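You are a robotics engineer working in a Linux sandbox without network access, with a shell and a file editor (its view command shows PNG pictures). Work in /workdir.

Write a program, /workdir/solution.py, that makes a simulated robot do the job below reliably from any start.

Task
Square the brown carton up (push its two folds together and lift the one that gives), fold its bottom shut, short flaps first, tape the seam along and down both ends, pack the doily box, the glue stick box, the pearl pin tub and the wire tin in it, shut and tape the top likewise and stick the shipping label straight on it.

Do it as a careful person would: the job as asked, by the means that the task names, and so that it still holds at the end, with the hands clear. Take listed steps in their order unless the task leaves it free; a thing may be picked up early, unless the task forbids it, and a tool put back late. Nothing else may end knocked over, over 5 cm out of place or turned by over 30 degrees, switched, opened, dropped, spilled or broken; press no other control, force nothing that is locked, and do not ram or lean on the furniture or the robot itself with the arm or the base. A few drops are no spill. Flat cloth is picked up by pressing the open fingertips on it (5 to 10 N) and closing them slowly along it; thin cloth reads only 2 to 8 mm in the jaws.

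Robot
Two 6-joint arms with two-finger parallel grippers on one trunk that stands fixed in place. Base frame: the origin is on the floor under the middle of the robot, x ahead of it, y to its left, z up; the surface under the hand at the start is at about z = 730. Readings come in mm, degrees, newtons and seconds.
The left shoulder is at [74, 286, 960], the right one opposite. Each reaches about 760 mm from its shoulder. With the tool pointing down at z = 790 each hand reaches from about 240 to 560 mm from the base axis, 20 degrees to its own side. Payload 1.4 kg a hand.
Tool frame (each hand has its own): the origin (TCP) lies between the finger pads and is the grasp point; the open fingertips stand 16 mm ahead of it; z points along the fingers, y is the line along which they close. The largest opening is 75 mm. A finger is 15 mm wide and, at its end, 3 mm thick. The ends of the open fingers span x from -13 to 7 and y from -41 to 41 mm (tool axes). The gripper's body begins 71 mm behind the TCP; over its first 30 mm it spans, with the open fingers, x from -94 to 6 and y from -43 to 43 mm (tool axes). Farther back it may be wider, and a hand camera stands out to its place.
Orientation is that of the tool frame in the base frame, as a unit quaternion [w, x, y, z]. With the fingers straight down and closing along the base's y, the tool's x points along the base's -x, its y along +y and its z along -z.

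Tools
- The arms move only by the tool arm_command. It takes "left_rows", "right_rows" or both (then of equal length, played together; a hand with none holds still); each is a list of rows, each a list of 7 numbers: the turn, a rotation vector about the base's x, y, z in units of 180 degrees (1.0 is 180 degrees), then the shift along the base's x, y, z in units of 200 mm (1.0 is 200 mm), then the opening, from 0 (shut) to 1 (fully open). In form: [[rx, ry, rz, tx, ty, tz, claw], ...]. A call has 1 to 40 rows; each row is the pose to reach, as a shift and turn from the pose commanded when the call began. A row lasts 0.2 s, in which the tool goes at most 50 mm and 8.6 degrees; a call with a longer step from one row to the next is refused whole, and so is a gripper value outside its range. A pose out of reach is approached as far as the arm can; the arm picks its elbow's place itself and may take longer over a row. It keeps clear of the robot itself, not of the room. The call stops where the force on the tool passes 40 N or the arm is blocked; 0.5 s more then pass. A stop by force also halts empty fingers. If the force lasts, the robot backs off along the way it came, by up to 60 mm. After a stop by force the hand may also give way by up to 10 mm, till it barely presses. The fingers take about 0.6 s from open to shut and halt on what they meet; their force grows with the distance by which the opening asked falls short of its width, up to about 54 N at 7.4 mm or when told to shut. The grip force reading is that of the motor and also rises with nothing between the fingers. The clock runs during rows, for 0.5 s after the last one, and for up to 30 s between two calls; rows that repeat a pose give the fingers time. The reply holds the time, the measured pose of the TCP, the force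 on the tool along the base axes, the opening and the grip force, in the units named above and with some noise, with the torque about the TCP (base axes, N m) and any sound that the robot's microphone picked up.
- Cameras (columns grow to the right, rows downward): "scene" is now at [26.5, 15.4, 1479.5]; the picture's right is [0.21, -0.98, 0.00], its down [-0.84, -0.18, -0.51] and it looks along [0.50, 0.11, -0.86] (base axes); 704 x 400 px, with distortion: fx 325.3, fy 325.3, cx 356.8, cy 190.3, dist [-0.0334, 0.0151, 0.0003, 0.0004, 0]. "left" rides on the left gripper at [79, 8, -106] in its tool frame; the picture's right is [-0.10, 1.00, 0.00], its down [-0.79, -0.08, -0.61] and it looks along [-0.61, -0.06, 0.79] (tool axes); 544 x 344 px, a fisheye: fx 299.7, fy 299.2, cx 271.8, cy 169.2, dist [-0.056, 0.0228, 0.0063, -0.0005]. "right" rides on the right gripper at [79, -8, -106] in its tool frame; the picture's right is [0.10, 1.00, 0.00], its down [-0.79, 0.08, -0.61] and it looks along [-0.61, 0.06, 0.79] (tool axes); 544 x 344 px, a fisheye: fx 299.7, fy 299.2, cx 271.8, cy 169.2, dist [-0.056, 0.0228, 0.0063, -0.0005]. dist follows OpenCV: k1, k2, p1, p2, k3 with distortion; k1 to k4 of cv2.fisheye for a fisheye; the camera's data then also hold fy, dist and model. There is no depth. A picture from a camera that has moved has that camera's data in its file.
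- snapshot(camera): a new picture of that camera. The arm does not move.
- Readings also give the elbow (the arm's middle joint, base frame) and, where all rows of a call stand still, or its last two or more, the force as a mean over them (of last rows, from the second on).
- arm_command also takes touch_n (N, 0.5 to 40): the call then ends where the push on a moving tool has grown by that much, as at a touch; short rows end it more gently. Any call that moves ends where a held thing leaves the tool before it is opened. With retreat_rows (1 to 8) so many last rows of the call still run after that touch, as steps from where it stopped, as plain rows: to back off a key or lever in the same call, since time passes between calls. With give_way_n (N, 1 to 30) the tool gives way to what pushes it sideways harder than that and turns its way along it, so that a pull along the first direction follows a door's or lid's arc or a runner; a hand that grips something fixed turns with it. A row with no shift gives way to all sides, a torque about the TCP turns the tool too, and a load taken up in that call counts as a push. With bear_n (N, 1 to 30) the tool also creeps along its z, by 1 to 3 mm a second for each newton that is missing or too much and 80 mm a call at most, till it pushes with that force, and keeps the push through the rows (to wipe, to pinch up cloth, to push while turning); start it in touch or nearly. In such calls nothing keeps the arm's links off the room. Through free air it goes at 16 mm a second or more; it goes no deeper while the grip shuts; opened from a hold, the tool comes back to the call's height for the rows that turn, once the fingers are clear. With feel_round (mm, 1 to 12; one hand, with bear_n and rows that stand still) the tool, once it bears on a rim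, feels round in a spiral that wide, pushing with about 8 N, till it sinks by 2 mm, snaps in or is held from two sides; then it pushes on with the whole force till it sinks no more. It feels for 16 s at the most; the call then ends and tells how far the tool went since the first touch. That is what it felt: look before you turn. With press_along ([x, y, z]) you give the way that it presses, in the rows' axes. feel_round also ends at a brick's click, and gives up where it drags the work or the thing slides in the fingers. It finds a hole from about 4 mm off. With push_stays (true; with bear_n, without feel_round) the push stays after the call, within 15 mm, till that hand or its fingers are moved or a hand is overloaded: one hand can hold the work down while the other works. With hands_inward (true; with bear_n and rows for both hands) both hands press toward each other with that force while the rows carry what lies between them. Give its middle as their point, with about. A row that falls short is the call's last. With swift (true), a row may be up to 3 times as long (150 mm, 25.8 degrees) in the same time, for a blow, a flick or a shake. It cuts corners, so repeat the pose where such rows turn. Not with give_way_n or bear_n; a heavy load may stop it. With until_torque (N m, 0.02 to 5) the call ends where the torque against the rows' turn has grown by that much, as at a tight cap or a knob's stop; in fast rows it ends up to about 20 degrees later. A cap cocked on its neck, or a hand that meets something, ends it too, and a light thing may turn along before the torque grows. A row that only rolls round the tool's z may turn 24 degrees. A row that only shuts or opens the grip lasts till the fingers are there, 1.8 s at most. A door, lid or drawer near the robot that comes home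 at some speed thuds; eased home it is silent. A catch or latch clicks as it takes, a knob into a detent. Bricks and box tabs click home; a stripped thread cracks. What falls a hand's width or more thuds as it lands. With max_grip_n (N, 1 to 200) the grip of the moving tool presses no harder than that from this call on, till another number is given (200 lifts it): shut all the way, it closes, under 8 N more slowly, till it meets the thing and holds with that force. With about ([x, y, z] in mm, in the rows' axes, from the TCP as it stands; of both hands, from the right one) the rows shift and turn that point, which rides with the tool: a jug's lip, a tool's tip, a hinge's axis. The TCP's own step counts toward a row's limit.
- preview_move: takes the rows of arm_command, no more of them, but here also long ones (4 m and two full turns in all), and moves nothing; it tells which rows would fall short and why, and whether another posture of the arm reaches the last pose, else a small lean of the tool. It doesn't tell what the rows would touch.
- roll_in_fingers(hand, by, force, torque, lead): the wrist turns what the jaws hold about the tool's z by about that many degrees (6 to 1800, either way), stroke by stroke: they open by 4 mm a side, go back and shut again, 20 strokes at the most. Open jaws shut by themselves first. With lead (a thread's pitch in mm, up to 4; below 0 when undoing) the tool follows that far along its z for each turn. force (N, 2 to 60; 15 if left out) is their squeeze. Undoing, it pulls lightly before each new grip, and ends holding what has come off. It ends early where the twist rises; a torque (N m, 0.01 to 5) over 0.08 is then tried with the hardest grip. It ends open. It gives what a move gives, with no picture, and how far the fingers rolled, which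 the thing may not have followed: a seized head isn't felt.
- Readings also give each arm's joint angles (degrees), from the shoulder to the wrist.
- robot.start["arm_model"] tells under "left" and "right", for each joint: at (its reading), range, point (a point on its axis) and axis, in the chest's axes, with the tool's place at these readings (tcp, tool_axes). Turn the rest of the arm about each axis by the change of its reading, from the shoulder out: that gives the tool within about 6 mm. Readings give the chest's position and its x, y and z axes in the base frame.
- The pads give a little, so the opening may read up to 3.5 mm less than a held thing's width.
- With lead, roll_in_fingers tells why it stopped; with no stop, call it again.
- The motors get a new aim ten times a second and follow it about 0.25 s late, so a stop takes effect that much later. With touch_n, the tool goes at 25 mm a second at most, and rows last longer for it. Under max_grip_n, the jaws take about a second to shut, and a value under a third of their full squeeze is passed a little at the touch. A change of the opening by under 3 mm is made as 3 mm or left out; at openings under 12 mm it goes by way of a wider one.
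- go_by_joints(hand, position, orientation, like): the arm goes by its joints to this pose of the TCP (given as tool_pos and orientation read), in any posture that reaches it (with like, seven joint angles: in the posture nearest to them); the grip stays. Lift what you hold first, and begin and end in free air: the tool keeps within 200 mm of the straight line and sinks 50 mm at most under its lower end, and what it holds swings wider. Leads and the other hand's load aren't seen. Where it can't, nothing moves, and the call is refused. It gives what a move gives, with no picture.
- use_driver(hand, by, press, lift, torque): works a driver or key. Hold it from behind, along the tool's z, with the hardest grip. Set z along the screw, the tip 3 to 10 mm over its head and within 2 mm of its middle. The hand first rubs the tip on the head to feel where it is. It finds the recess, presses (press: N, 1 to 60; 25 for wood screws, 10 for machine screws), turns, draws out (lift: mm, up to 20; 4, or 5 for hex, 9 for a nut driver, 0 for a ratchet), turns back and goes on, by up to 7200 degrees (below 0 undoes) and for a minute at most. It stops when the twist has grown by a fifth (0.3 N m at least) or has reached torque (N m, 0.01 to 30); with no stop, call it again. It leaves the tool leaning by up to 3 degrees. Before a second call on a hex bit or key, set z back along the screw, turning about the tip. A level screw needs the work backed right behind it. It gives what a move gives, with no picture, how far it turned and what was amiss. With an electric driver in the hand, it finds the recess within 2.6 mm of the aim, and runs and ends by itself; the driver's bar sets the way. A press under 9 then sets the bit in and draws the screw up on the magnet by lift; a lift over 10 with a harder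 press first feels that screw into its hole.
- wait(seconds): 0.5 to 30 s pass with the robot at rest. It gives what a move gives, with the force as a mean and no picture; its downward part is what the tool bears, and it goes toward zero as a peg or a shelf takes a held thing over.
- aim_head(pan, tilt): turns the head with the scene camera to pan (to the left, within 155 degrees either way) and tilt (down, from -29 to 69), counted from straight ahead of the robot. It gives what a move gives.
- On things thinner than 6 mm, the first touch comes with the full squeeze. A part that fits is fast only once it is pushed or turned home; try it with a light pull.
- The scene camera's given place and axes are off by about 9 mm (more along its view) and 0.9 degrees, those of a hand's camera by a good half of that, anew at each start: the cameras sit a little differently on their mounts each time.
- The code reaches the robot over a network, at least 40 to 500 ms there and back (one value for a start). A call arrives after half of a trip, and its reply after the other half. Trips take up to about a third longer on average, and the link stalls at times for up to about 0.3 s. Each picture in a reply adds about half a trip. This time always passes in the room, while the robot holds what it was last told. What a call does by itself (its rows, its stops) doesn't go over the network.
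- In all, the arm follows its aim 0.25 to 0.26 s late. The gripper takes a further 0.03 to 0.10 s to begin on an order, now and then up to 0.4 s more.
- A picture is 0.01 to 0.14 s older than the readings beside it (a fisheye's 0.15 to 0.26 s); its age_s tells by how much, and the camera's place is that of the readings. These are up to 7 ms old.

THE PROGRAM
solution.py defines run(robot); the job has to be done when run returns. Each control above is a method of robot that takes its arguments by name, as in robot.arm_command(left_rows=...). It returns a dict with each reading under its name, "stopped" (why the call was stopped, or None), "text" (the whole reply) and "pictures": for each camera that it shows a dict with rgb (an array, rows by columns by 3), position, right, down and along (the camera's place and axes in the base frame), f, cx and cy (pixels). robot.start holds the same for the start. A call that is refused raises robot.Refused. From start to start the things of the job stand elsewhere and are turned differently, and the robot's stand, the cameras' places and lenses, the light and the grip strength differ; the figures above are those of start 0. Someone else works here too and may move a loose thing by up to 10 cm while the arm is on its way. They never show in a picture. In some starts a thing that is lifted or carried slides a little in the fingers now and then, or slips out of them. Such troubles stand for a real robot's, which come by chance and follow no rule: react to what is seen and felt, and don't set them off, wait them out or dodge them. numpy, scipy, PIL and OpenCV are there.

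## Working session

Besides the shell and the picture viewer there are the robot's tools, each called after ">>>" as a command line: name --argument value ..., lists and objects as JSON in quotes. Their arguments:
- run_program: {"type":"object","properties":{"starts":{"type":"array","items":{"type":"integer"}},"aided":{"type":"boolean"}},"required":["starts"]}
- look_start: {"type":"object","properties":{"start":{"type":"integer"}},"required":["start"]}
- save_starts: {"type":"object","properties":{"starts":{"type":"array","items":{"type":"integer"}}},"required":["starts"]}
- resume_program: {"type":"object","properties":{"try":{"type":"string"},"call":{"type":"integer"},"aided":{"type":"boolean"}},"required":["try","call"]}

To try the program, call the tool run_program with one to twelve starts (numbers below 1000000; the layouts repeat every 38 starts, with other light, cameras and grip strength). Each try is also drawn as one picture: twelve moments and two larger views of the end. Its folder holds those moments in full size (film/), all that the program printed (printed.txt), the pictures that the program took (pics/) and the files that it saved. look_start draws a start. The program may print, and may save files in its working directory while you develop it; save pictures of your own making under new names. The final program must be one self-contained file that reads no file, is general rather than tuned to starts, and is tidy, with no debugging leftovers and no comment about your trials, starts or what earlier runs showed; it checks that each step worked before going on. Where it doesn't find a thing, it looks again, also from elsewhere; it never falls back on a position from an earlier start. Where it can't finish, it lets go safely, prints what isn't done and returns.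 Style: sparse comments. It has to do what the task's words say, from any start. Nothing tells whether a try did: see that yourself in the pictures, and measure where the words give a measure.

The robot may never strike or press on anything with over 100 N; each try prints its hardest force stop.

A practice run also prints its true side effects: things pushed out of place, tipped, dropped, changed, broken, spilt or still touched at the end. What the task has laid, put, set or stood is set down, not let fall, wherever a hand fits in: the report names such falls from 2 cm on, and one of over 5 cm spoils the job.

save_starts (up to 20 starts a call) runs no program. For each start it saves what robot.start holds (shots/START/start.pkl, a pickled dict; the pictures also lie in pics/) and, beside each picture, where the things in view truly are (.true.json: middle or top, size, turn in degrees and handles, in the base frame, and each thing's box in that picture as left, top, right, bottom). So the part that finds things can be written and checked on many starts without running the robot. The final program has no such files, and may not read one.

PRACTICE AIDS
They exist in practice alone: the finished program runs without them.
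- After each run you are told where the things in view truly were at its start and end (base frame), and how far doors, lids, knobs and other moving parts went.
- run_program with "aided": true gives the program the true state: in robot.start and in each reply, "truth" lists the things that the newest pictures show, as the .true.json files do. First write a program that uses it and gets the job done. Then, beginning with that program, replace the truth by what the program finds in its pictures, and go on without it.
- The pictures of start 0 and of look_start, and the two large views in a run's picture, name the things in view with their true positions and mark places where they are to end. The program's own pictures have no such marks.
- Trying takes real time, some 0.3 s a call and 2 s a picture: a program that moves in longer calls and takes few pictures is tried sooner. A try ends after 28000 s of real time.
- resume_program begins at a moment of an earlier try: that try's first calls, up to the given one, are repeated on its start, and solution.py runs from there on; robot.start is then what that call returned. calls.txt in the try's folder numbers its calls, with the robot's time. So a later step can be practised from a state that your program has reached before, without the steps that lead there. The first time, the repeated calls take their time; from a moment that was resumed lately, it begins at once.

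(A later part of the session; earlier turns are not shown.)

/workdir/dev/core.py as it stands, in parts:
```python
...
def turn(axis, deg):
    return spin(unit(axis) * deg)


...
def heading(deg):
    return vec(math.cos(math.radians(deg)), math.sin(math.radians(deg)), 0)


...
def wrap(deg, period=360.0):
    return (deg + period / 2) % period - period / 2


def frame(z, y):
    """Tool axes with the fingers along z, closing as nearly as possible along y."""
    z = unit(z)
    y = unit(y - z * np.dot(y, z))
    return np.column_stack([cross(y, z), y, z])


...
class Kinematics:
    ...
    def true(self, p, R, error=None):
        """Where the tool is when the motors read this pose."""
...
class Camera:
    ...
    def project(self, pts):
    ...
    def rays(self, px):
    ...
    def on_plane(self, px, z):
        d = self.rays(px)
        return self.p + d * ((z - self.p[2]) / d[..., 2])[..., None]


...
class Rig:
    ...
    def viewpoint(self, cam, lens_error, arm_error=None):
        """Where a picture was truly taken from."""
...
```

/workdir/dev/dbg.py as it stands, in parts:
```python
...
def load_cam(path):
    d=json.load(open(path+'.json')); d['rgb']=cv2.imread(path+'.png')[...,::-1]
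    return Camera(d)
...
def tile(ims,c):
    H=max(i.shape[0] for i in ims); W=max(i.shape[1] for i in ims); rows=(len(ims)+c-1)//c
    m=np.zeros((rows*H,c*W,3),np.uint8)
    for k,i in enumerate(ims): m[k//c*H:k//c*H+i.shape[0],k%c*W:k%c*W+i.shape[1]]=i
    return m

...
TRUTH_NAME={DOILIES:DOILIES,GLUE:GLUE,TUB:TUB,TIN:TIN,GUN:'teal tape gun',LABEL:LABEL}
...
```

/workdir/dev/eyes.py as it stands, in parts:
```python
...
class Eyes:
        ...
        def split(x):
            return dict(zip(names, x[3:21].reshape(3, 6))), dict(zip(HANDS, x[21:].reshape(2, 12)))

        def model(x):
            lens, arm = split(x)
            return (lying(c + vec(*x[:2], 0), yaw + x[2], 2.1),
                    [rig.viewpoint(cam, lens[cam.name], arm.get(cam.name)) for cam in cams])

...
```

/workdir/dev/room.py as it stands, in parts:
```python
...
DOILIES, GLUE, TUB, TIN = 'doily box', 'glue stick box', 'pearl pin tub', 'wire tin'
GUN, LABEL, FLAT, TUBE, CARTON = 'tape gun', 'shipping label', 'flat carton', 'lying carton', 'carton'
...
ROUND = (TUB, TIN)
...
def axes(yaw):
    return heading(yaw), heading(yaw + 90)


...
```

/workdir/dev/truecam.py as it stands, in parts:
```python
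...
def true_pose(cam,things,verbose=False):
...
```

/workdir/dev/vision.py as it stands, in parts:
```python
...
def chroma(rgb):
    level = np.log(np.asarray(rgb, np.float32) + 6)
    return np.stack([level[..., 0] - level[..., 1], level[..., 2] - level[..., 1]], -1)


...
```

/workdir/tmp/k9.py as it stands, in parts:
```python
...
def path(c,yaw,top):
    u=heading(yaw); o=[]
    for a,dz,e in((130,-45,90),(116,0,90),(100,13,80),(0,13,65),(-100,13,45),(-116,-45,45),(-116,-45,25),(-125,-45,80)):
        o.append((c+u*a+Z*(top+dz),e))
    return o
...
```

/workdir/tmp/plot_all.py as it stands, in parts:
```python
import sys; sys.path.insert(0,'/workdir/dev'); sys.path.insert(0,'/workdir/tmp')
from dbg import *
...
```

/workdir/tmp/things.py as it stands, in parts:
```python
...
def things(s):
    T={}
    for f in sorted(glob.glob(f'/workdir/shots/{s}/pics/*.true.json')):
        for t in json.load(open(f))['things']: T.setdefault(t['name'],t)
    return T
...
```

View /workdir/tmp/a.png

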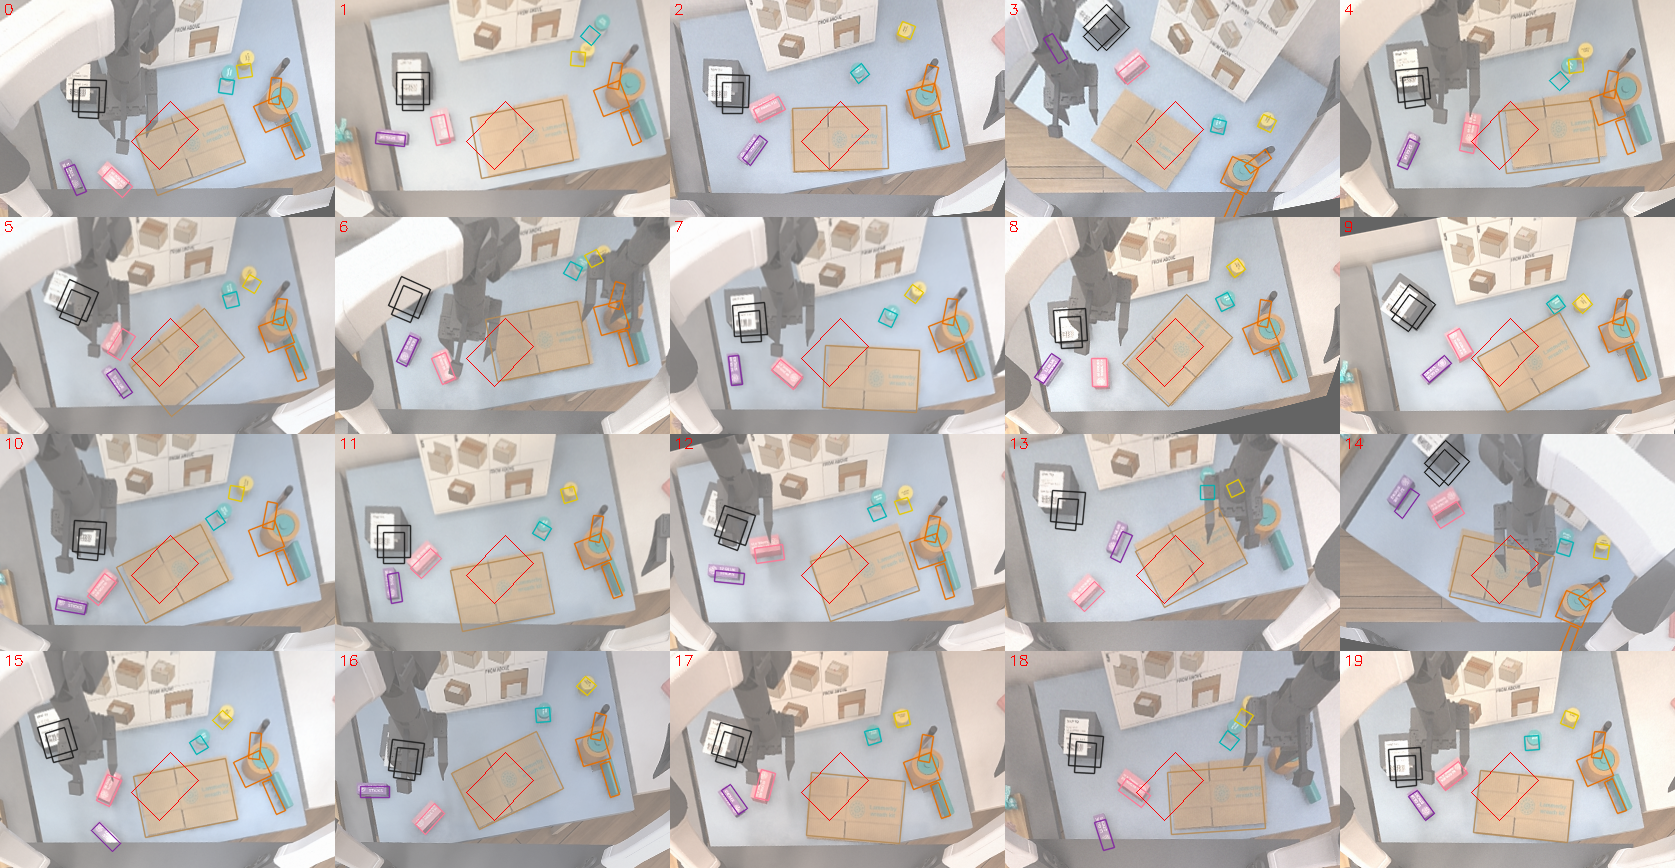

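View /workdir/tmp/b.png

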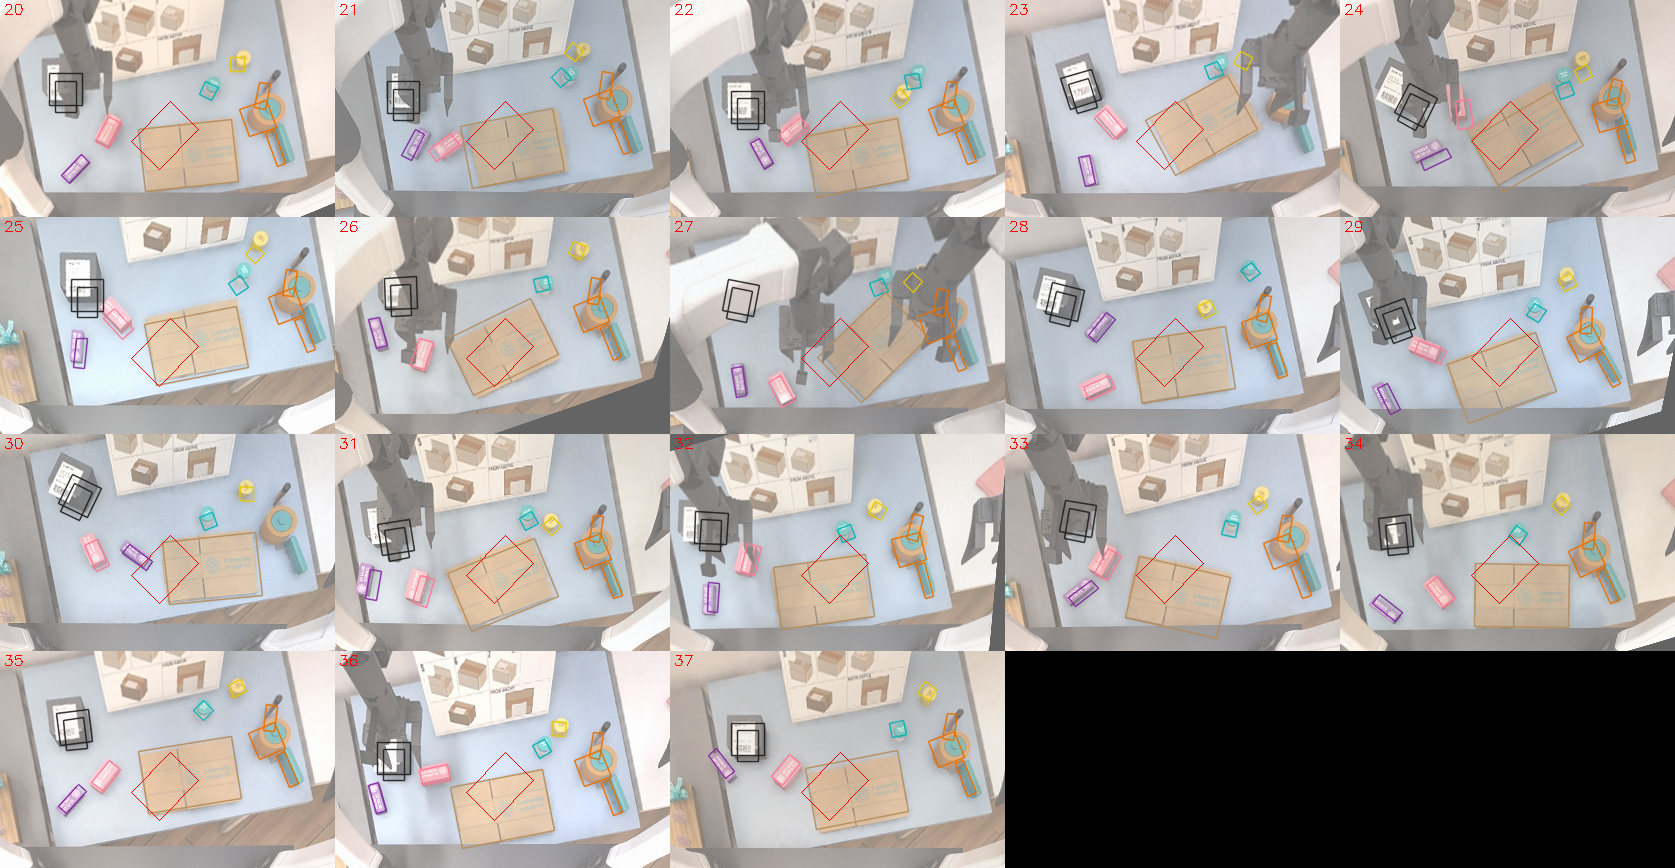

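```bash
cd /workdir && cat > tmp/crops.py <<'E'
import sys; sys.path.insert(0,'/workdir/dev'); sys.path.insert(0,'/workdir/tmp')
from dbg import *
import glob
ims={n:[] for n in TRUTH_NAME}
for s in range(38):
    for camn in ('left','right','scene'):
        f=f'shots/{s}/pics/000_{camn}'
        cam=load_cam(f)
        for t in json.load(open(f+'.true.json'))['things']:
            for n,k in TRUTH_NAME.items():
                if t['name']==k and 'box' in t:
                    x0,y0,x1,y1=t['box']; w=max(x1-x0,y1-y0)*0.7; cx,cy=(x0+x1)/2,(y0+y1)/2
                    if min(x0,y0)<3 or x1>cam.rgb.shape[1]-3 or y1>cam.rgb.shape[0]-3: continue
                    k_=130/(2*w); M=np.array([[k_,0,65-cx*k_],[0,k_,65-cy*k_]])
                    im=cv2.warpAffine(np.ascontiguousarray(cam.rgb[...,::-1]),M,(130,130),flags=cv2.INTER_CUBIC)
                    cv2.putText(im,f'{s}{camn[0]}',(2,12),0,0.4,(0,0,255),1); ims[n].append((camn,w,im))
out=[]
for n,L in ims.items():
    a=[i for c,w,i in sorted(L,key=lambda k:-k[1]) if c!='scene'][:5]; b=[i for c,w,i in L if c=='scene'][1:]
    row=(a+b)[:12]; out+=row+[np.zeros((130,130,3),np.uint8)]*(12-len(row))
cv2.imwrite('tmp/a.png',tile(out,12))
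E
python3 tmp/crops.py
```

```text
(no output)
```

View /workdir/tmp/a.png

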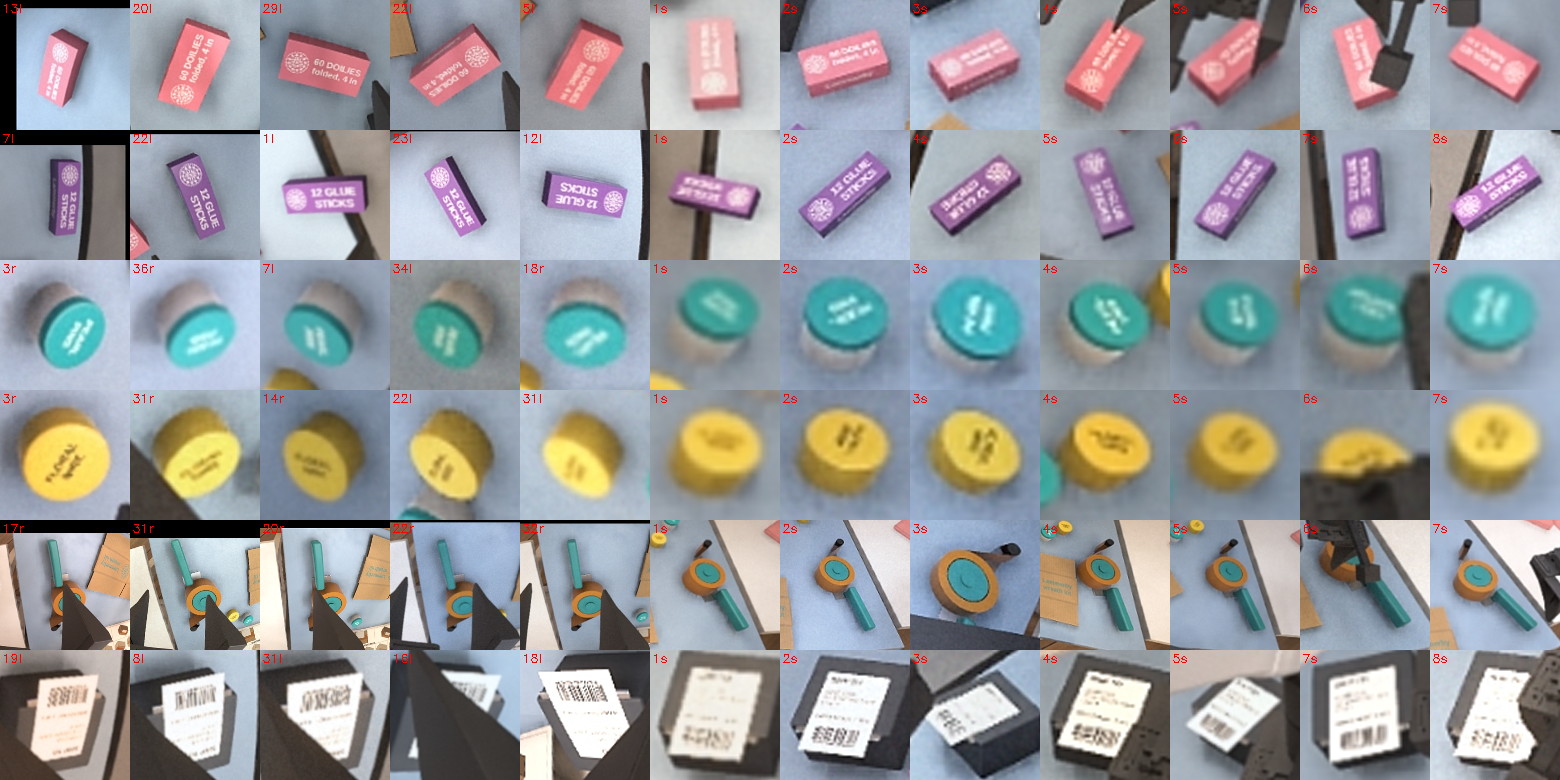

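```bash
cd /workdir && cat > tmp/col.py <<'E'
import sys; sys.path.insert(0,'/workdir/dev'); sys.path.insert(0,'/workdir/tmp')
from dbg import *
import glob
np.set_printoptions(precision=2)
# per-picture table colour inside one run (is there an automatic white balance?)
for camn in ('left','right','scene'):
    o=[]
    for f in sorted(glob.glob(f'runs/048_start2/pics/*_{camn}.png')+glob.glob(f'runs/07[0689]_start2/pics/*_{camn}.png'))[:40:3]:
        cam=load_cam(f[:-4]); t=chroma(cam.rgb); m=(t[...,0]-t[...,1]<-0.1)&(cam.rgb.sum(2)>200)
        o.append((*np.median(t[m],0).round(2),int(np.median(cam.rgb[m][:,1])),round(m.mean(),2)))
    print(camn,' '.join(f'({a:.2f},{b:.2f},{c},{d})' for a,b,c,d in o))
# plot
S=200; im=np.full((900,1100,3),255,np.uint8); tabs=[]
for s in range(38):
    for camn in ('scene','left','right'):
        f=f'shots/{s}/pics/000_{camn}'; cam=load_cam(f); t=chroma(cv2.blur(cam.rgb,(3,3)))
        H,W=t.shape[:2]; yy,xx=np.mgrid[0:H:2,0:W:2]; d=cam.rays(np.stack([xx,yy],-1)); P=cam.on_plane(np.stack([xx,yy],-1),730)
        on=(d[...,2]<-0.2)&(P[...,0]>280)&(P[...,0]<620)&(P[...,1]>-430)&(P[...,1]<330)
        tt=t[::2,::2][on]; rgb=cam.rgb[::2,::2][on].astype(float)
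        if len(tt)<2000: continue
        ok=(rgb.sum(1)>250)&(np.abs(tt).max(1)<0.35); w=tt[:,0]-tt[:,1]; ok&=w<np.percentile(w[ok],10)+0.08
        ref=np.median(tt[ok],0); tabs.append((*ref,np.median(rgb[ok][:,1])))
        k=np.random.rand(len(tt))<0.5
        k&=rgb.max(1)>60
        q=tt[k]-ref
        x=(400+q[:,0]*S*1.6).astype(int).clip(0,1099); y=(250-q[:,1]*S*1.6).astype(int).clip(0,899)
        im[y,x]=rgb[k][:,::-1]
for v in np.arange(-2,2.1,0.5):
    x=int(400+v*S*1.6); y=int(250-v*S*1.6); cv2.line(im,(x,0),(x,899),(200,200,200)); cv2.line(im,(0,y),(1099,y),(200,200,200)); cv2.putText(im,str(v),(x,12),0,0.4,(0,0,0)); cv2.putText(im,str(v),(0,y),0,0.4,(0,0,0))
cv2.imwrite('tmp/a.png',im); print(np.percentile(tabs,[0,10,50,90,100],axis=0))
E
python3 tmp/col.py
```

```text
left (-0.10,0.11,180,0.24) (-0.11,0.12,192,0.26) (-0.10,0.11,179,0.23) (-0.10,0.11,159,0.36) (-0.10,0.11,180,0.35) (-0.10,0.11,145,0.18) (-0.10,0.12,167,0.23)
right (-0.08,0.07,195,0.26) (-0.07,0.06,173,0.08) (-0.08,0.07,180,0.19) (-0.07,0.06,150,0.12) (-0.07,0.06,152,0.11)
scene (-0.09,0.12,175,0.2) (-0.09,0.12,169,0.24) (-0.09,0.12,178,0.21) (-0.10,0.13,166,0.19) (-0.09,0.12,178,0.22) (-0.10,0.13,171,0.2) (-0.09,0.12,167,0.25) (-0.08,0.12,159,0.19) (-0.09,0.12,167,0.25) (-0.09,0.12,166,0.25) (-0.09,0.12,180,0.23) (-0.09,0.13,176,0.23) (-0.09,0.13,176,0.23) (-0.09,0.12,175,0.2)
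[[ -0.16  -0.03 143.  ]
 [ -0.12   0.04 158.  ]
 [ -0.07   0.08 183.  ]
 [ -0.03   0.13 214.  ]
 [  0.06   0.17 237.  ]]
```

View /workdir/tmp/a.png

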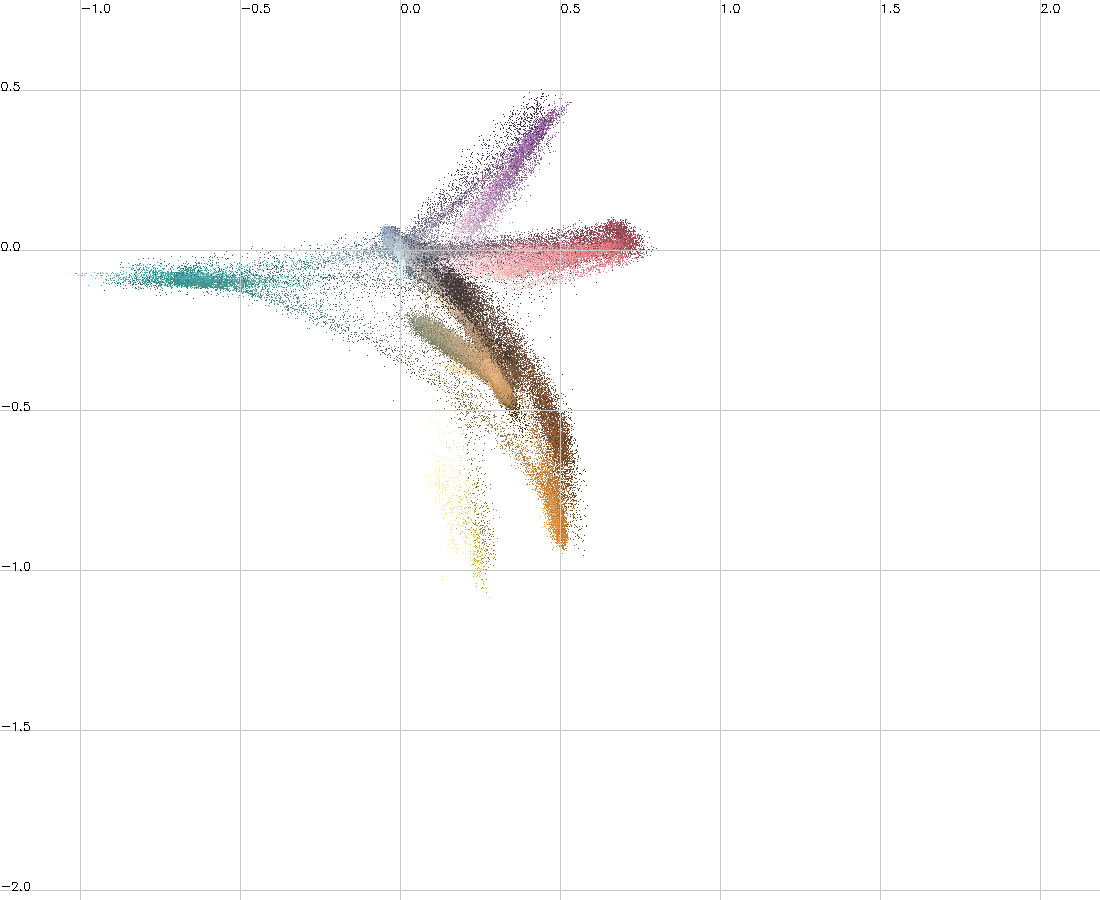

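```bash
cd /workdir && cat dev/truecam.py; ls runs/065*/pics | tr '\n' ' ' | head -c 1500; echo; cat > tmp/gunview.py <<'E'
import sys; sys.path.insert(0,'/workdir/dev'); sys.path.insert(0,'/workdir/tmp')
from dbg import *
import glob
def rig_of(ck):
    run,name=ck.split('/'); d=pickle.load(open(glob.glob(f'/workdir/runs/{run}_*')[0]+f'/ck_{name}.pkl','rb'))
    g=Rig.__new__(Rig); g.__dict__.update(d['rig'])
    for k in g.kin.values(): k.__dict__.setdefault('load',(0.0,Z*0))
    return g
def cal_cam(g,f):
    cam=load_cam(f); cam.name=f.split('_')[-1]; cam.p,cam.R=g.viewpoint(cam,g.lens_error[cam.name]); return cam
if __name__=='__main__':
    g=rig_of('065/shut'); ims=[]
    for f in ['shots/2/pics/000_scene']+[x[:-4] for x in sorted(glob.glob('runs/048*/pics/*_right.png'))]:
        cam=cal_cam(g,f); c=vec(497,-400,730); u,v=axes(16)
        a,b=np.meshgrid(np.arange(-170,170,0.5),np.arange(90,-90,-0.5))
        P=c+a[...,None]*u+b[...,None]*v+Z*50; px=cam.project(P).astype(np.float32)
        im=cv2.remap(np.ascontiguousarray(cam.rgb[...,::-1]),px[...,0],px[...,1],cv2.INTER_CUBIC)
        if (im.sum(2)>0).mean()>0.8 and ((P[180,340]-cam.p)@cam.R[:,2])>50: ims.append(im)
    cv2.imwrite('tmp/a.png',tile(ims,2)); print(len(ims))
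E
python3 tmp/gunview.py
```

```text
from dbg import *
from scipy.optimize import least_squares
def corners(t):
    a,b,c=np.array(t['size'])/2; u,v=heading(t['yaw']),heading(t['yaw']+90)
    return np.array([np.array(t['centre'])+i*a*u+j*b*v+k*c*Z for i in(-1,1) for j in(-1,1) for k in(-1,1)])
def usable(things,shape):
    o=[]
    for t in things:
        if 'box' in t and len(t.get('size',[]))==3 and 'centre' in t and t.get('tilt',0)==0: o.append(t)
    return o
def true_pose(cam,things,verbose=False):
    H,W=cam.rgb.shape[:2]; T=usable(things,None); p0,R0=cam.p.copy(),cam.R.copy()
    def res(x):
        cam.p=p0+x[:3]; cam.R=Rot.from_rotvec(np.radians(x[3:])).as_matrix()@R0
        r=[]
        for t in T:
            px=cam.project(corners(t)); b=np.r_[px.min(0),px.max(0)]; g=np.array(t['box'],float)
            ok=np.array([g[0]>1,g[1]>1,g[2]<W-2,g[3]<H-2])
            r+=list((b-g)*ok)
        return np.r_[r,x[:3]/50]
    s=least_squares(res,np.zeros(6),loss='soft_l1',f_scale=0.7)
    r=res(s.x)[:-3].reshape(-1,4)
    if verbose:
        for t,e in zip(T,r): print('   ',t['name'],t['box'],e)
    out=cam.p.copy(),cam.R.copy(); cam.p,cam.R=p0,R0
    return out,s.x,np.median(np.abs(r[r!=0])) if (r!=0).any() else 9,int((r!=0).sum())
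if __name__=='__main__':
    for s in (0,2,5):
        for c in('scene','left','right'):
            f=f'/workdir/shots/{s}/pics/000_{c}'
            print(s,c,true_pose(load_cam(f),json.load(open(f+'.true.json'))['things'],s==0)[1:])
101_scene.json 101_scene.png 113_scene.json 113_scene.png 118_scene.json 118_scene.png 120_scene.json 120_scene.png 122_scene.json 122_scene.png 125_scene.json 125_scene.png 130_scene.json 130_scene.png 135_scene.json 135_scene.png 137_scene.json 137_scene.png 139_scene.json 139_scene.png 142_scene.json 142_scene.png 146_scene.json 146_scene.png 148_scene.json 148_scene.png 150_scene.json 150_scene.png 152_scene.json 152_scene.png 156_scene.json 156_scene.png 158_scene.json 158_scene.png 160_scene.json 160_scene.png 167_scene.json 167_scene.png 181_scene.json 181_scene.png 188_scene.json 188_scene.png 189_scene.json 189_scene.png 194_scene.json 194_scene.png 198_scene.json 198_scene.png 201_scene.json 201_scene.png 203_scene.json 203_scene.png 207_scene.json 207_scene.png 213_scene.json 213_scene.png 215_scene.json 215_scene.png 219_scene.json 219_scene.png 
5
```

View /workdir/tmp/a.png

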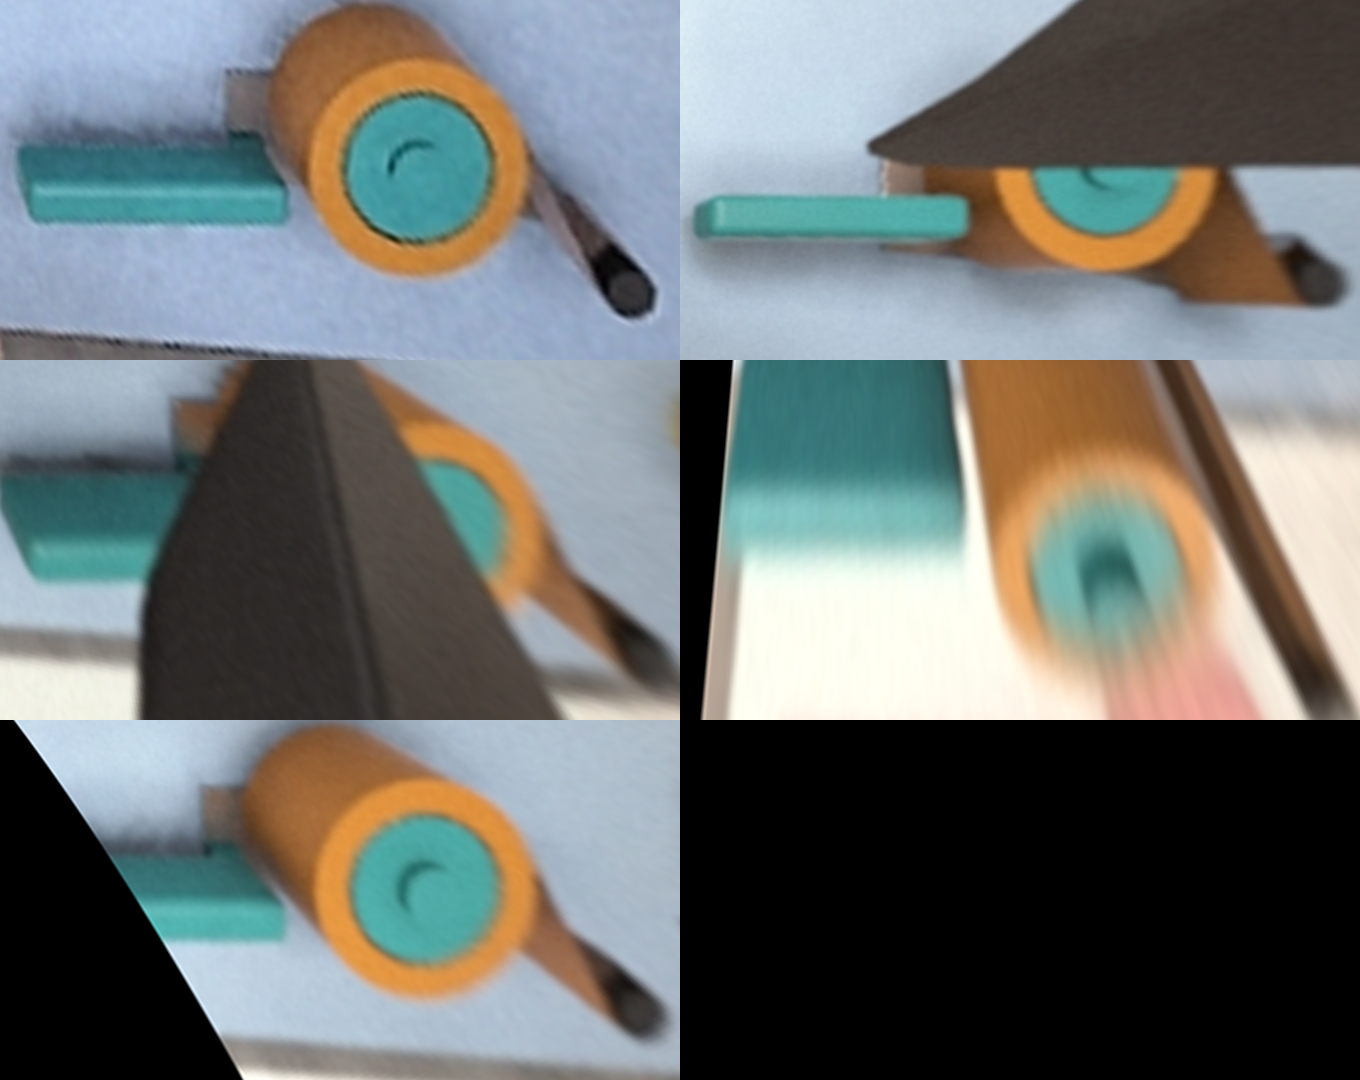

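```bash
cd /workdir && mkdir -p old && cp -r dev old/dev_076 && cat > dev/shapes.py <<'E'
from vision import *
from scipy.ndimage import map_coordinates

# Hue, its tolerance and the strength of each colour, counted from the table's colour.
TINTS = {'pink': (0, 15, 0.6), 'purple': (40, 22, 0.45), 'teal': (188, 30, 0.6), 'yellow': (-80, 11, 0.85),
         'card': (-60, 27, 0.5), 'tape': (-56, 12, 0.9)}


def block(x, y, length, width, low, high):
    edge = np.linspace(-0.5, 0.5, 5)
    ring = [(a, b) for a in edge for b in edge if max(abs(a), abs(b)) == 0.5]
    return np.array([(x + a * length, y + b * width, z) for a, b in ring for z in (low, high)])


def drum(x, y, radius, low, high):
    return np.array([vec(x, y, z) + heading(a) * radius for a in range(0, 360, 15) for z in (low, high)])


# The convex coloured parts of each thing, in its own frame.
PARTS = {DOILIES: [('pink', block(0, 0, 105, 54, 0, 32))], GLUE: [('purple', block(0, 0, 108, 40, 0, 22))],
         TUB: [('teal', drum(0, 0, 26, 27, 35))], TIN: [('yellow', drum(0, 0, 25.5, 0, 26))],
         GUN: [('teal', drum(36.5, 10, 36.5, 55, 55)), ('teal', block(-90, -17, 127, 20, 11, 47))],
         LABEL: [('white', block(0, 0, 76, 114, 75, 75))],
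         FLAT: [('card', block(70, 0, 347, 232, 0, 7))]}


class View:
    """The colours in a picture, for laying outlines over them."""

    def __init__(self, cam, reference):
        self.cam = cam
        tint = chroma(cam.rgb) - reference
        self.hue = np.degrees(np.arctan2(tint[..., 1], tint[..., 0]))
        self.strength = np.linalg.norm(tint, axis=2)
        self.light = cam.rgb.mean(2)
        self.table = cv2.blur(tint[..., 0] - tint[..., 1], (3, 3)) < 0.12
        self.table &= (self.strength < 0.2) & (self.light > 70)
        self.level = np.median(self.light[self.table]) if self.table.sum() > 500 else 180.0
        self.table &= self.light > self.level / 2
        self.dark = (self.light < self.level / 2) & (self.strength < 0.4)
        self.sums = {}

    def share(self, colour):
        """How much of each pixel has this colour."""
        if colour == 'white':
            return np.clip((self.light / self.level - 0.45) / 0.6, 0, 1) * (self.strength < 0.33) * ~self.table
        hue, tolerance, strength = TINTS[colour]
        low = {'tape': 0.55}.get(colour, 0.2 * strength)
        share = np.clip((self.strength - low) / (0.8 * strength - low), 0, 1) * (np.abs(wrap(self.hue - hue)) < tolerance)
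        if colour == 'card':
            share *= (self.share('yellow') < 0.8) & ~self.dark
        return share

    def inside(self, colour, pts):
        """Within the outline of a convex body: pixels of that colour, pixels that are surely not, and all."""
        if colour not in self.sums:
            share = self.share(colour)
            against = (1 - share) * np.where(self.dark & (colour != 'white'), 0.05, 1)
            self.sums[colour] = [np.cumsum(np.pad(a, 1), 1) for a in (share, against)]
        hull = cv2.convexHull(self.cam.project(pts).astype(np.float32))[:, 0].astype(float)
        hull = np.vstack([hull, hull[:1]])
        along = np.r_[0, np.cumsum(np.linalg.norm(np.diff(hull, axis=0), axis=1))]
        at = np.union1d(along, np.linspace(0, along[-1], int(min(along[-1] / 1.5, 600)) + 2))
        x, y = (np.interp(at, along, hull[:, k]) for k in (0, 1))
        dy, x, y = np.diff(y), (x[1:] + x[:-1]) / 2, (y[1:] + y[:-1]) / 2
        return vec(*(map_coordinates(a, [y + 1, x + 0.5], order=1, mode='nearest') @ dy for a in self.sums[colour]), x @ dy)

    def cover(self, parts):
        return sum(self.inside(colour, pts) for colour, pts in parts)

    def match(self, model, starts, steps, cost=lambda x: 0.0):
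        """Shifts the parts model(x) onto their colours. Returns x, the shares of right and wrong pixels, and the area."""
        def score(x):
            right, wrong, _ = self.cover(model(x))
            return right - wrong - cost(x)

        rough = [climb(score, x, steps, 0.4) for x in starts]
        x = climb(score, max(rough, key=score), np.array(steps) / 4, 0.1)
        right, wrong, area = self.cover(model(x))
        return x, right / max(area, 1), wrong / max(area, 1), area

    def blobs(self, colour, height, least=25):
        """The patches of a colour: their place at this height and their pixel count."""
        mask = cv2.morphologyEx((self.share(colour) > 0.5).astype(np.uint8), cv2.MORPH_CLOSE, np.ones((3, 3)))
        count, _, stats, middles = cv2.connectedComponentsWithStats(mask)
        return [(self.cam.on_plane(middles[k], TABLE + height), stats[k, 4]) for k in range(1, count)
                if stats[k, 4] >= least and self.cam.rays(middles[k])[2] < -0.1]


def climb(score, x, steps, finest):
    x, scale = np.array(x, float), 1.0
    best = score(x)
    while scale > finest:
        moved = False
        for step in np.diag(steps)[np.flatnonzero(steps)] * scale:
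            for sign in (1, -1):
                while (value := score(x + sign * step)) > best + 1e-3:
                    x, best, moved = x + sign * step, value, True
        scale /= 1 if moved else 2
    return x


def placed(name, x):
    T, at = turn(Z, x[2]).T, vec(x[0], x[1], TABLE)
    return [(colour, at + pts @ T) for colour, pts in PARTS[name]]


def table_tint(cam):
    """The colour of the bare table in this picture and the number of pixels that show it."""
    px = np.stack(np.meshgrid(*(np.arange(0, n, 3) for n in cam.rgb.shape[1::-1])), -1)
    at, rgb = cam.on_plane(px, TABLE), cam.rgb[::3, ::3]
    tint = chroma(cv2.blur(cam.rgb, (3, 3)))[::3, ::3]
    good = (cam.rays(px)[..., 2] < -0.2) & (np.abs(at[..., :2] - (450, -50)) < (190, 380)).all(2)
    good &= (rgb.mean(2) > 85) & (np.abs(tint).max(2) < 0.35)
    if good.sum() < 300:
        return np.zeros(2), 0
    warmth = tint[..., 0] - tint[..., 1]
    good &= warmth < np.percentile(warmth[good], 10) + 0.08
    return np.median(tint[good], 0), good.sum()


def locate(view, name, allowed, known=None):
    """The best place (middle, yaw) for a thing in this picture, with its worth from 0 to 1; None if it isn't seen."""
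    colour, pts = PARTS[name][0]
    middle = pts.mean(0)
    turns = (0,) if name in ROUND else (known[1],) if known else range(0, 360, 40) if name == GUN else range(-160, 0, 45)
    found = []
    for at, count in view.blobs(colour, middle[2]):
        starts = [vec(*(at - turn(Z, yaw) @ middle)[:2], yaw) for yaw in turns]
        if not allowed(at) or not 0.25 < count / view.inside(*placed(name, starts[0])[0])[2] < 1.9:
            continue
        x, right, wrong, area = view.match(lambda x: placed(name, x), starts, (6, 6, 0 if name in ROUND else 6))
        explained = min(1, view.inside(*placed(name, x)[0])[0] / count * 1.15)
        found.append(((right + (1 - right - wrong) / 2) * explained ** 2, x, right, wrong))
    return max(found, key=lambda f: f[0], default=None)
E
cat > tmp/t_find.py <<'E'
import sys,time; sys.path.insert(0,'/workdir/dev'); sys.path.insert(0,'/workdir/tmp')
from dbg import *
from shapes import *
from truecam import true_pose
N=dict(TRUTH_NAME); N[FLAT]='brown carton'
for s in range(38):
    f=f'shots/{s}/pics/000_scene'; cam=load_cam(f); th=json.load(open(f+'.true.json'))['things']; T={t['name']:t for t in th}
    cam.p,cam.R=true_pose(cam,[t for t in th if t['name'] in ('doily box','glue stick box','shipping label','teal tape gun','pick board')])[0] if 0 else (cam.p,cam.R)
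    t0=time.time(); view=View(cam,table_tint(cam)[0]); o=f'{s:2d}'
    for n in (FLAT,DOILIES,GLUE,TUB,TIN,GUN,LABEL):
        r=locate(view,n,lambda p: 150<p[0]<860 and -620<p[1]<500)
        t=T.get(N[n])
        if r is None: o+=' |  none'+('!' if t else ' ')+' '*13
        elif t is None: o+=f' | {r[0]:.2f} untrue'+' '*8
        else: o+=f" | {r[0]:.2f} {r[1][0]-t['centre'][0]:4.0f} {r[1][1]-t['centre'][1]:4.0f} {0 if n in ROUND else wrap(r[1][2]-t['yaw'],360 if n==GUN else 180):4.0f}"
    print(o,f'{time.time()-t0:.1f}s')
E
python3 tmp/t_find.py
```

```text
 0 | 0.97   18    5    0 | 0.52   15    8    2 | 0.63   14   12    1 | 0.93   24    3    0 | 0.87   28    2    0 | 0.90   21    2   -1 | 0.01  -94 -454    1 0.5s
 1 | 0.98    7  -21    1 |  none!              | 0.77    5  -15    1 | 0.92   15  -25    0 | 0.87   17  -25    0 | 0.90   11  -26   -0 | 0.99    7  -15    0 0.8s
 2 | 0.92   -7   17    0 | 0.84   -6   10   -1 | 0.79   -4   13   -1 | 0.90  -13   14    0 | 0.79  -19   17    0 | 0.83  -16   25   -2 | 0.97   -3   10   -1 0.6s
 3 | 0.95 untrue         | 0.68    0    9    1 |  none!              | 0.91    1   10    0 | 0.80    4   10    0 | 0.66    7   -5   25 | 0.95   -1   10    2 0.5s
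 4 | 0.92   21  -23    1 | 0.87   17  -11    0 | 0.87   14   -6    1 | 0.93   32  -22    0 | 0.89   37  -24    0 | 0.93   27  -29   -1 | 0.96   24   -1   -4 0.6s
 5 | 0.97  105  -91    2 | 0.84    9   20    3 | 0.59    7   15    1 | 0.90   16   21    0 | 0.80   19   22    0 | 0.86   19   19    1 | 0.00  -67 -397  -54 0.5s
 6 | 0.97   -2  -17    0 | 0.71    0  -12   -1 | 0.84    2  -11   -1 | 0.88   -2  -20    0 | 0.58   -7  -20    0 | 0.54  185  105   66 |  none!              0.5s
 7 | 0.95   -2   -7    1 | 0.85   -1   -5    0 | 0.80   -1   -3    1 | 0.92   -1   -6    0 | 0.79    0   -7    0 | 0.83   -1   -5    0 | 0.99    0   -4   -1 0.6s
 8 | 0.94   -5   -9    1 | 0.47  -11  -10    1 | 0.80  -14  -15   -2 | 0.90   -9    0    0 | 0.79  -10    3    0 | 0.87   -3    1    1 | 0.73  -18   -4   14 0.6s
 9 | 0.95   -8    4    1 | 0.57  -14    4    1 | 0.83  -11    4    0 | 0.90  -13   10    0 | 0.81  -10   10    0 | 0.89   -7   11    1 | 0.49   22  143   56 0.6s
10 | 0.99    6  -16    0 | 0.90    5   -9   -2 | 0.70    6   -8   -0 | 0.92   12  -20    0 | 0.86   16  -26    0 | 0.90    7  -26    0 | 0.31   -5  -15   18 0.6s
11 | 0.94    6    6   -0 | 0.83    9    6   -2 | 0.83   12   10    1 | 0.89    3    5    0 | 0.75   -0    3    0 | 0.84   -1   12    1 | 0.99   12    7    0 0.6s
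12 | 0.97   18    3    1 | 0.92   17   11    0 | 0.83   15   13    0 | 0.93   26    5    0 | 0.88   30    2    0 | 0.91   22    2   -0 | 0.49   19   30   -1 0.6s
13 | 0.96   23    5    1 | 0.50   14   13    1 | 0.79   23   14   -1 | 0.74 -111 -204    0 |  none!              | 0.84 untrue         | 0.93   24   21    2 0.6s
14 | 0.88   20    9   -1 | 0.96   27   12    2 | 0.89   29   17    1 | 0.95   20    6    0 | 0.77   22    3    0 | 0.66   14    9   -3 | 0.87   32   15    0 0.4s
15 | 0.96    4   -8    1 | 0.87    5   -6    0 |  none!              | 0.91    6   -7    0 | 0.81   10   -9    0 | 0.85    8   -9   -0 | 0.85    8   -1   -3 0.6s
16 | 0.95   -1    2    0 | 0.66    1    3   -1 | 0.79    3    1    0 | 0.91  -10    5    0 | 0.78  -13    7    0 | 0.85  -10   13   -1 | 0.00   49 -352  -56 0.6s
17 | 0.95   -9    7    1 | 0.71  -14    6   -1 | 0.83  -14    6    0 | 0.90   -9    9    0 | 0.82   -6   10    0 | 0.87   -6    9    0 | 0.39   -8   16   24 0.6s
18 | 0.97   19   -8    1 | 0.92   20   -1    1 | 0.44   33    7   -0 | 0.94   27   -9    0 | 0.55   33  -15    0 | 0.55 untrue         | 0.94   22    4    0 0.4s
19 | 0.95   -1    0    0 | 0.71   -2   -1   -1 | 0.80   -0   -1   -0 | 0.90   -3   -1    0 | 0.86   -4   -3    0 | 0.87   -4    1   -0 | 0.32   -2    7   35 0.6s
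20 | 0.96   -2   -7    1 | 0.91   -2   -6    1 | 0.81   -3   -6    0 | 0.91    2   -7    0 | 0.84    6  -11    0 | 0.89    0   -8   -0 | 0.29    6   12  -10 0.6s
21 | 0.95   -3  -23    0 | 0.94   -1  -24   -1 | 0.81    0  -26   -1 | 0.90  -10  -23    0 | 0.86  -11  -24    0 | 0.88   -8  -17   -1 | 0.41   -4  -14    0 0.6s
22 | 0.97    3   -4    1 | 0.91    2   -1   -0 | 0.73    1    0    1 | 0.93   10   -5    0 | 0.84   11   -6    0 | 0.87    9   -8    0 | 0.99    0    1    1 0.6s
23 | 0.96    1  -19    1 | 0.64   -4  -14    0 | 0.71   -4  -13   -0 | 0.93    5  -16    0 |  none!              | 0.48 untrue         | 0.98   -4  -13   -0 0.6s
24 | 0.99   25   17   -0 | 0.70   28   25   -1 | 0.77   24   28   -1 | 0.94   32   16    0 | 0.88   36   13    0 | 0.90   26   16   -1 | 0.87   32   38    4 0.6s
25 | 0.98   19   -2    0 | 0.62   22    7    1 | 0.64   19    9    0 | 0.93   26   -5    0 | 0.88   32   -8    0 | 0.92   23   -6   -0 | 0.91   21   11    2 0.7s
26 | 0.97  -16   -9    0 | 0.60  -16   -8   -1 | 0.82  -19   -8   -0 | 0.89  -17   -8    0 | 0.78  -17   -8    0 | 0.87  -15   -6    0 | 0.14 -239 -102  -20 0.7s
27 | 0.94   10  -15    1 | 0.52    5  -10    2 | 0.84    7   -7    0 | 0.93   14  -15    0 |  none!              | 0.54  146  185   34 | 0.29 -333 -167   37 0.5s
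28 | 0.94   -3   12    1 | 0.82   -0   10   -0 | 0.69   -5   10   -0 | 0.88  -12   19    0 | 0.79   -2   14    0 | 0.83   -4   20    1 | 0.96   -4    8   -1 0.6s
29 | 0.92    5   12    0 | 0.93    4   14    0 | 0.65   -1   13    0 | 0.92    7   13    0 | 0.86    9   13    0 | 0.87    6   15    0 | 0.29 -364 -824   87 0.5s
30 | 0.93    8   10    0 | 0.76    7    8   -2 | 0.85    7   10   -1 | 0.92    5   12    0 | 0.82    2   13    0 | 0.86 untrue         | 0.95    6    8   -0 0.6s
31 | 0.97    6   15   -0 | 0.67   11   19   -1 | 0.84   16   25    0 | 0.92    5   10    0 | 0.86    3   10    0 | 0.87   -2   16   -2 | 0.53   13   42    2 0.6s
32 | 0.95   -6   12    2 | 0.83  -12   12    1 | 0.80  -13   10    1 | 0.89   -3   16    0 | 0.81    1   17    0 | 0.86    2   16    2 | 0.67  -15   31   -5 0.6s
33 | 0.94    6    3    3 | 0.80    4   11   -0 | 0.68    1   12    1 | 0.92   16   -1    0 | 0.87   20   -3    0 | 0.91   14   -8    1 | 0.04 -202  -76   21 0.6s
34 | 0.97   -8    0    2 | 0.93  -10    4    2 | 0.88  -12    6    1 | 0.92   -3    3    0 | 0.85    1    2    0 | 0.88   -3   -1    1 | 0.86  133 -490  -13 0.6s
35 | 0.95  -12    3    1 | 0.59  -15    4    1 | 0.85  -15    3    0 | 0.89  -15    6    0 | 0.78  -11    7    0 | 0.87  -11    7   -0 | 0.72  -16    4    1 0.6s
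36 | 0.94   -7   -2    2 | 0.86   -9   -3   -2 | 0.65  -11   -6    1 | 0.90   -4    0    0 | 0.85   -1   -2    0 | 0.88   -2    0    1 | 0.48  -18  -17  -16 0.6s
37 | 0.92  -18   -6    0 | 0.66  -24   -9    0 | 0.85  -23  -13    0 | 0.88  -28    1    0 | 0.81  -32    4    0 | 0.83  -22    7    2 | 0.41  -27  -13    0 0.7s
```

```bash
cd /workdir && cat > tmp/t_share.py <<'E'
import sys,time; sys.path.insert(0,'/workdir/dev'); sys.path.insert(0,'/workdir/tmp')
from dbg import *
from shapes import *
ims=[]
for s,n,col in [(1,DOILIES,'pink'),(8,DOILIES,'pink'),(9,DOILIES,'pink'),(15,GLUE,'purple'),(36,GLUE,'purple'),(9,LABEL,'white'),(37,LABEL,'white'),(34,LABEL,'white'),(35,LABEL,'white'),(8,LABEL,'white'),(14,LABEL,'white'),(25,LABEL,'white')]:
    f=f'shots/{s}/pics/000_scene'; cam=load_cam(f); T={t['name']:t for t in json.load(open(f+'.true.json'))['things']}
    v=View(cam,table_tint(cam)[0]); x,y=cam.project(vec(*T[n]['centre'])).astype(int); sl=np.s_[y-40:y+40,x-45:x+45]
    a=cam.rgb[sl][...,::-1]; b=np.dstack([v.share(col)*255,v.share(col)*255+v.table*90,v.share(col)*255+v.dark*120])[sl].clip(0,255).astype(np.uint8)
    im=cv2.resize(np.vstack([a,b]),None,fx=2.8,fy=2.8,interpolation=cv2.INTER_NEAREST); cv2.putText(im,f'{s} {v.level:.0f}',(2,14),0,0.5,(0,0,255),1); ims.append(im)
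cv2.imwrite('tmp/a.png',tile(ims,6))
E
python3 tmp/t_share.py
```

```text
(no output)
```

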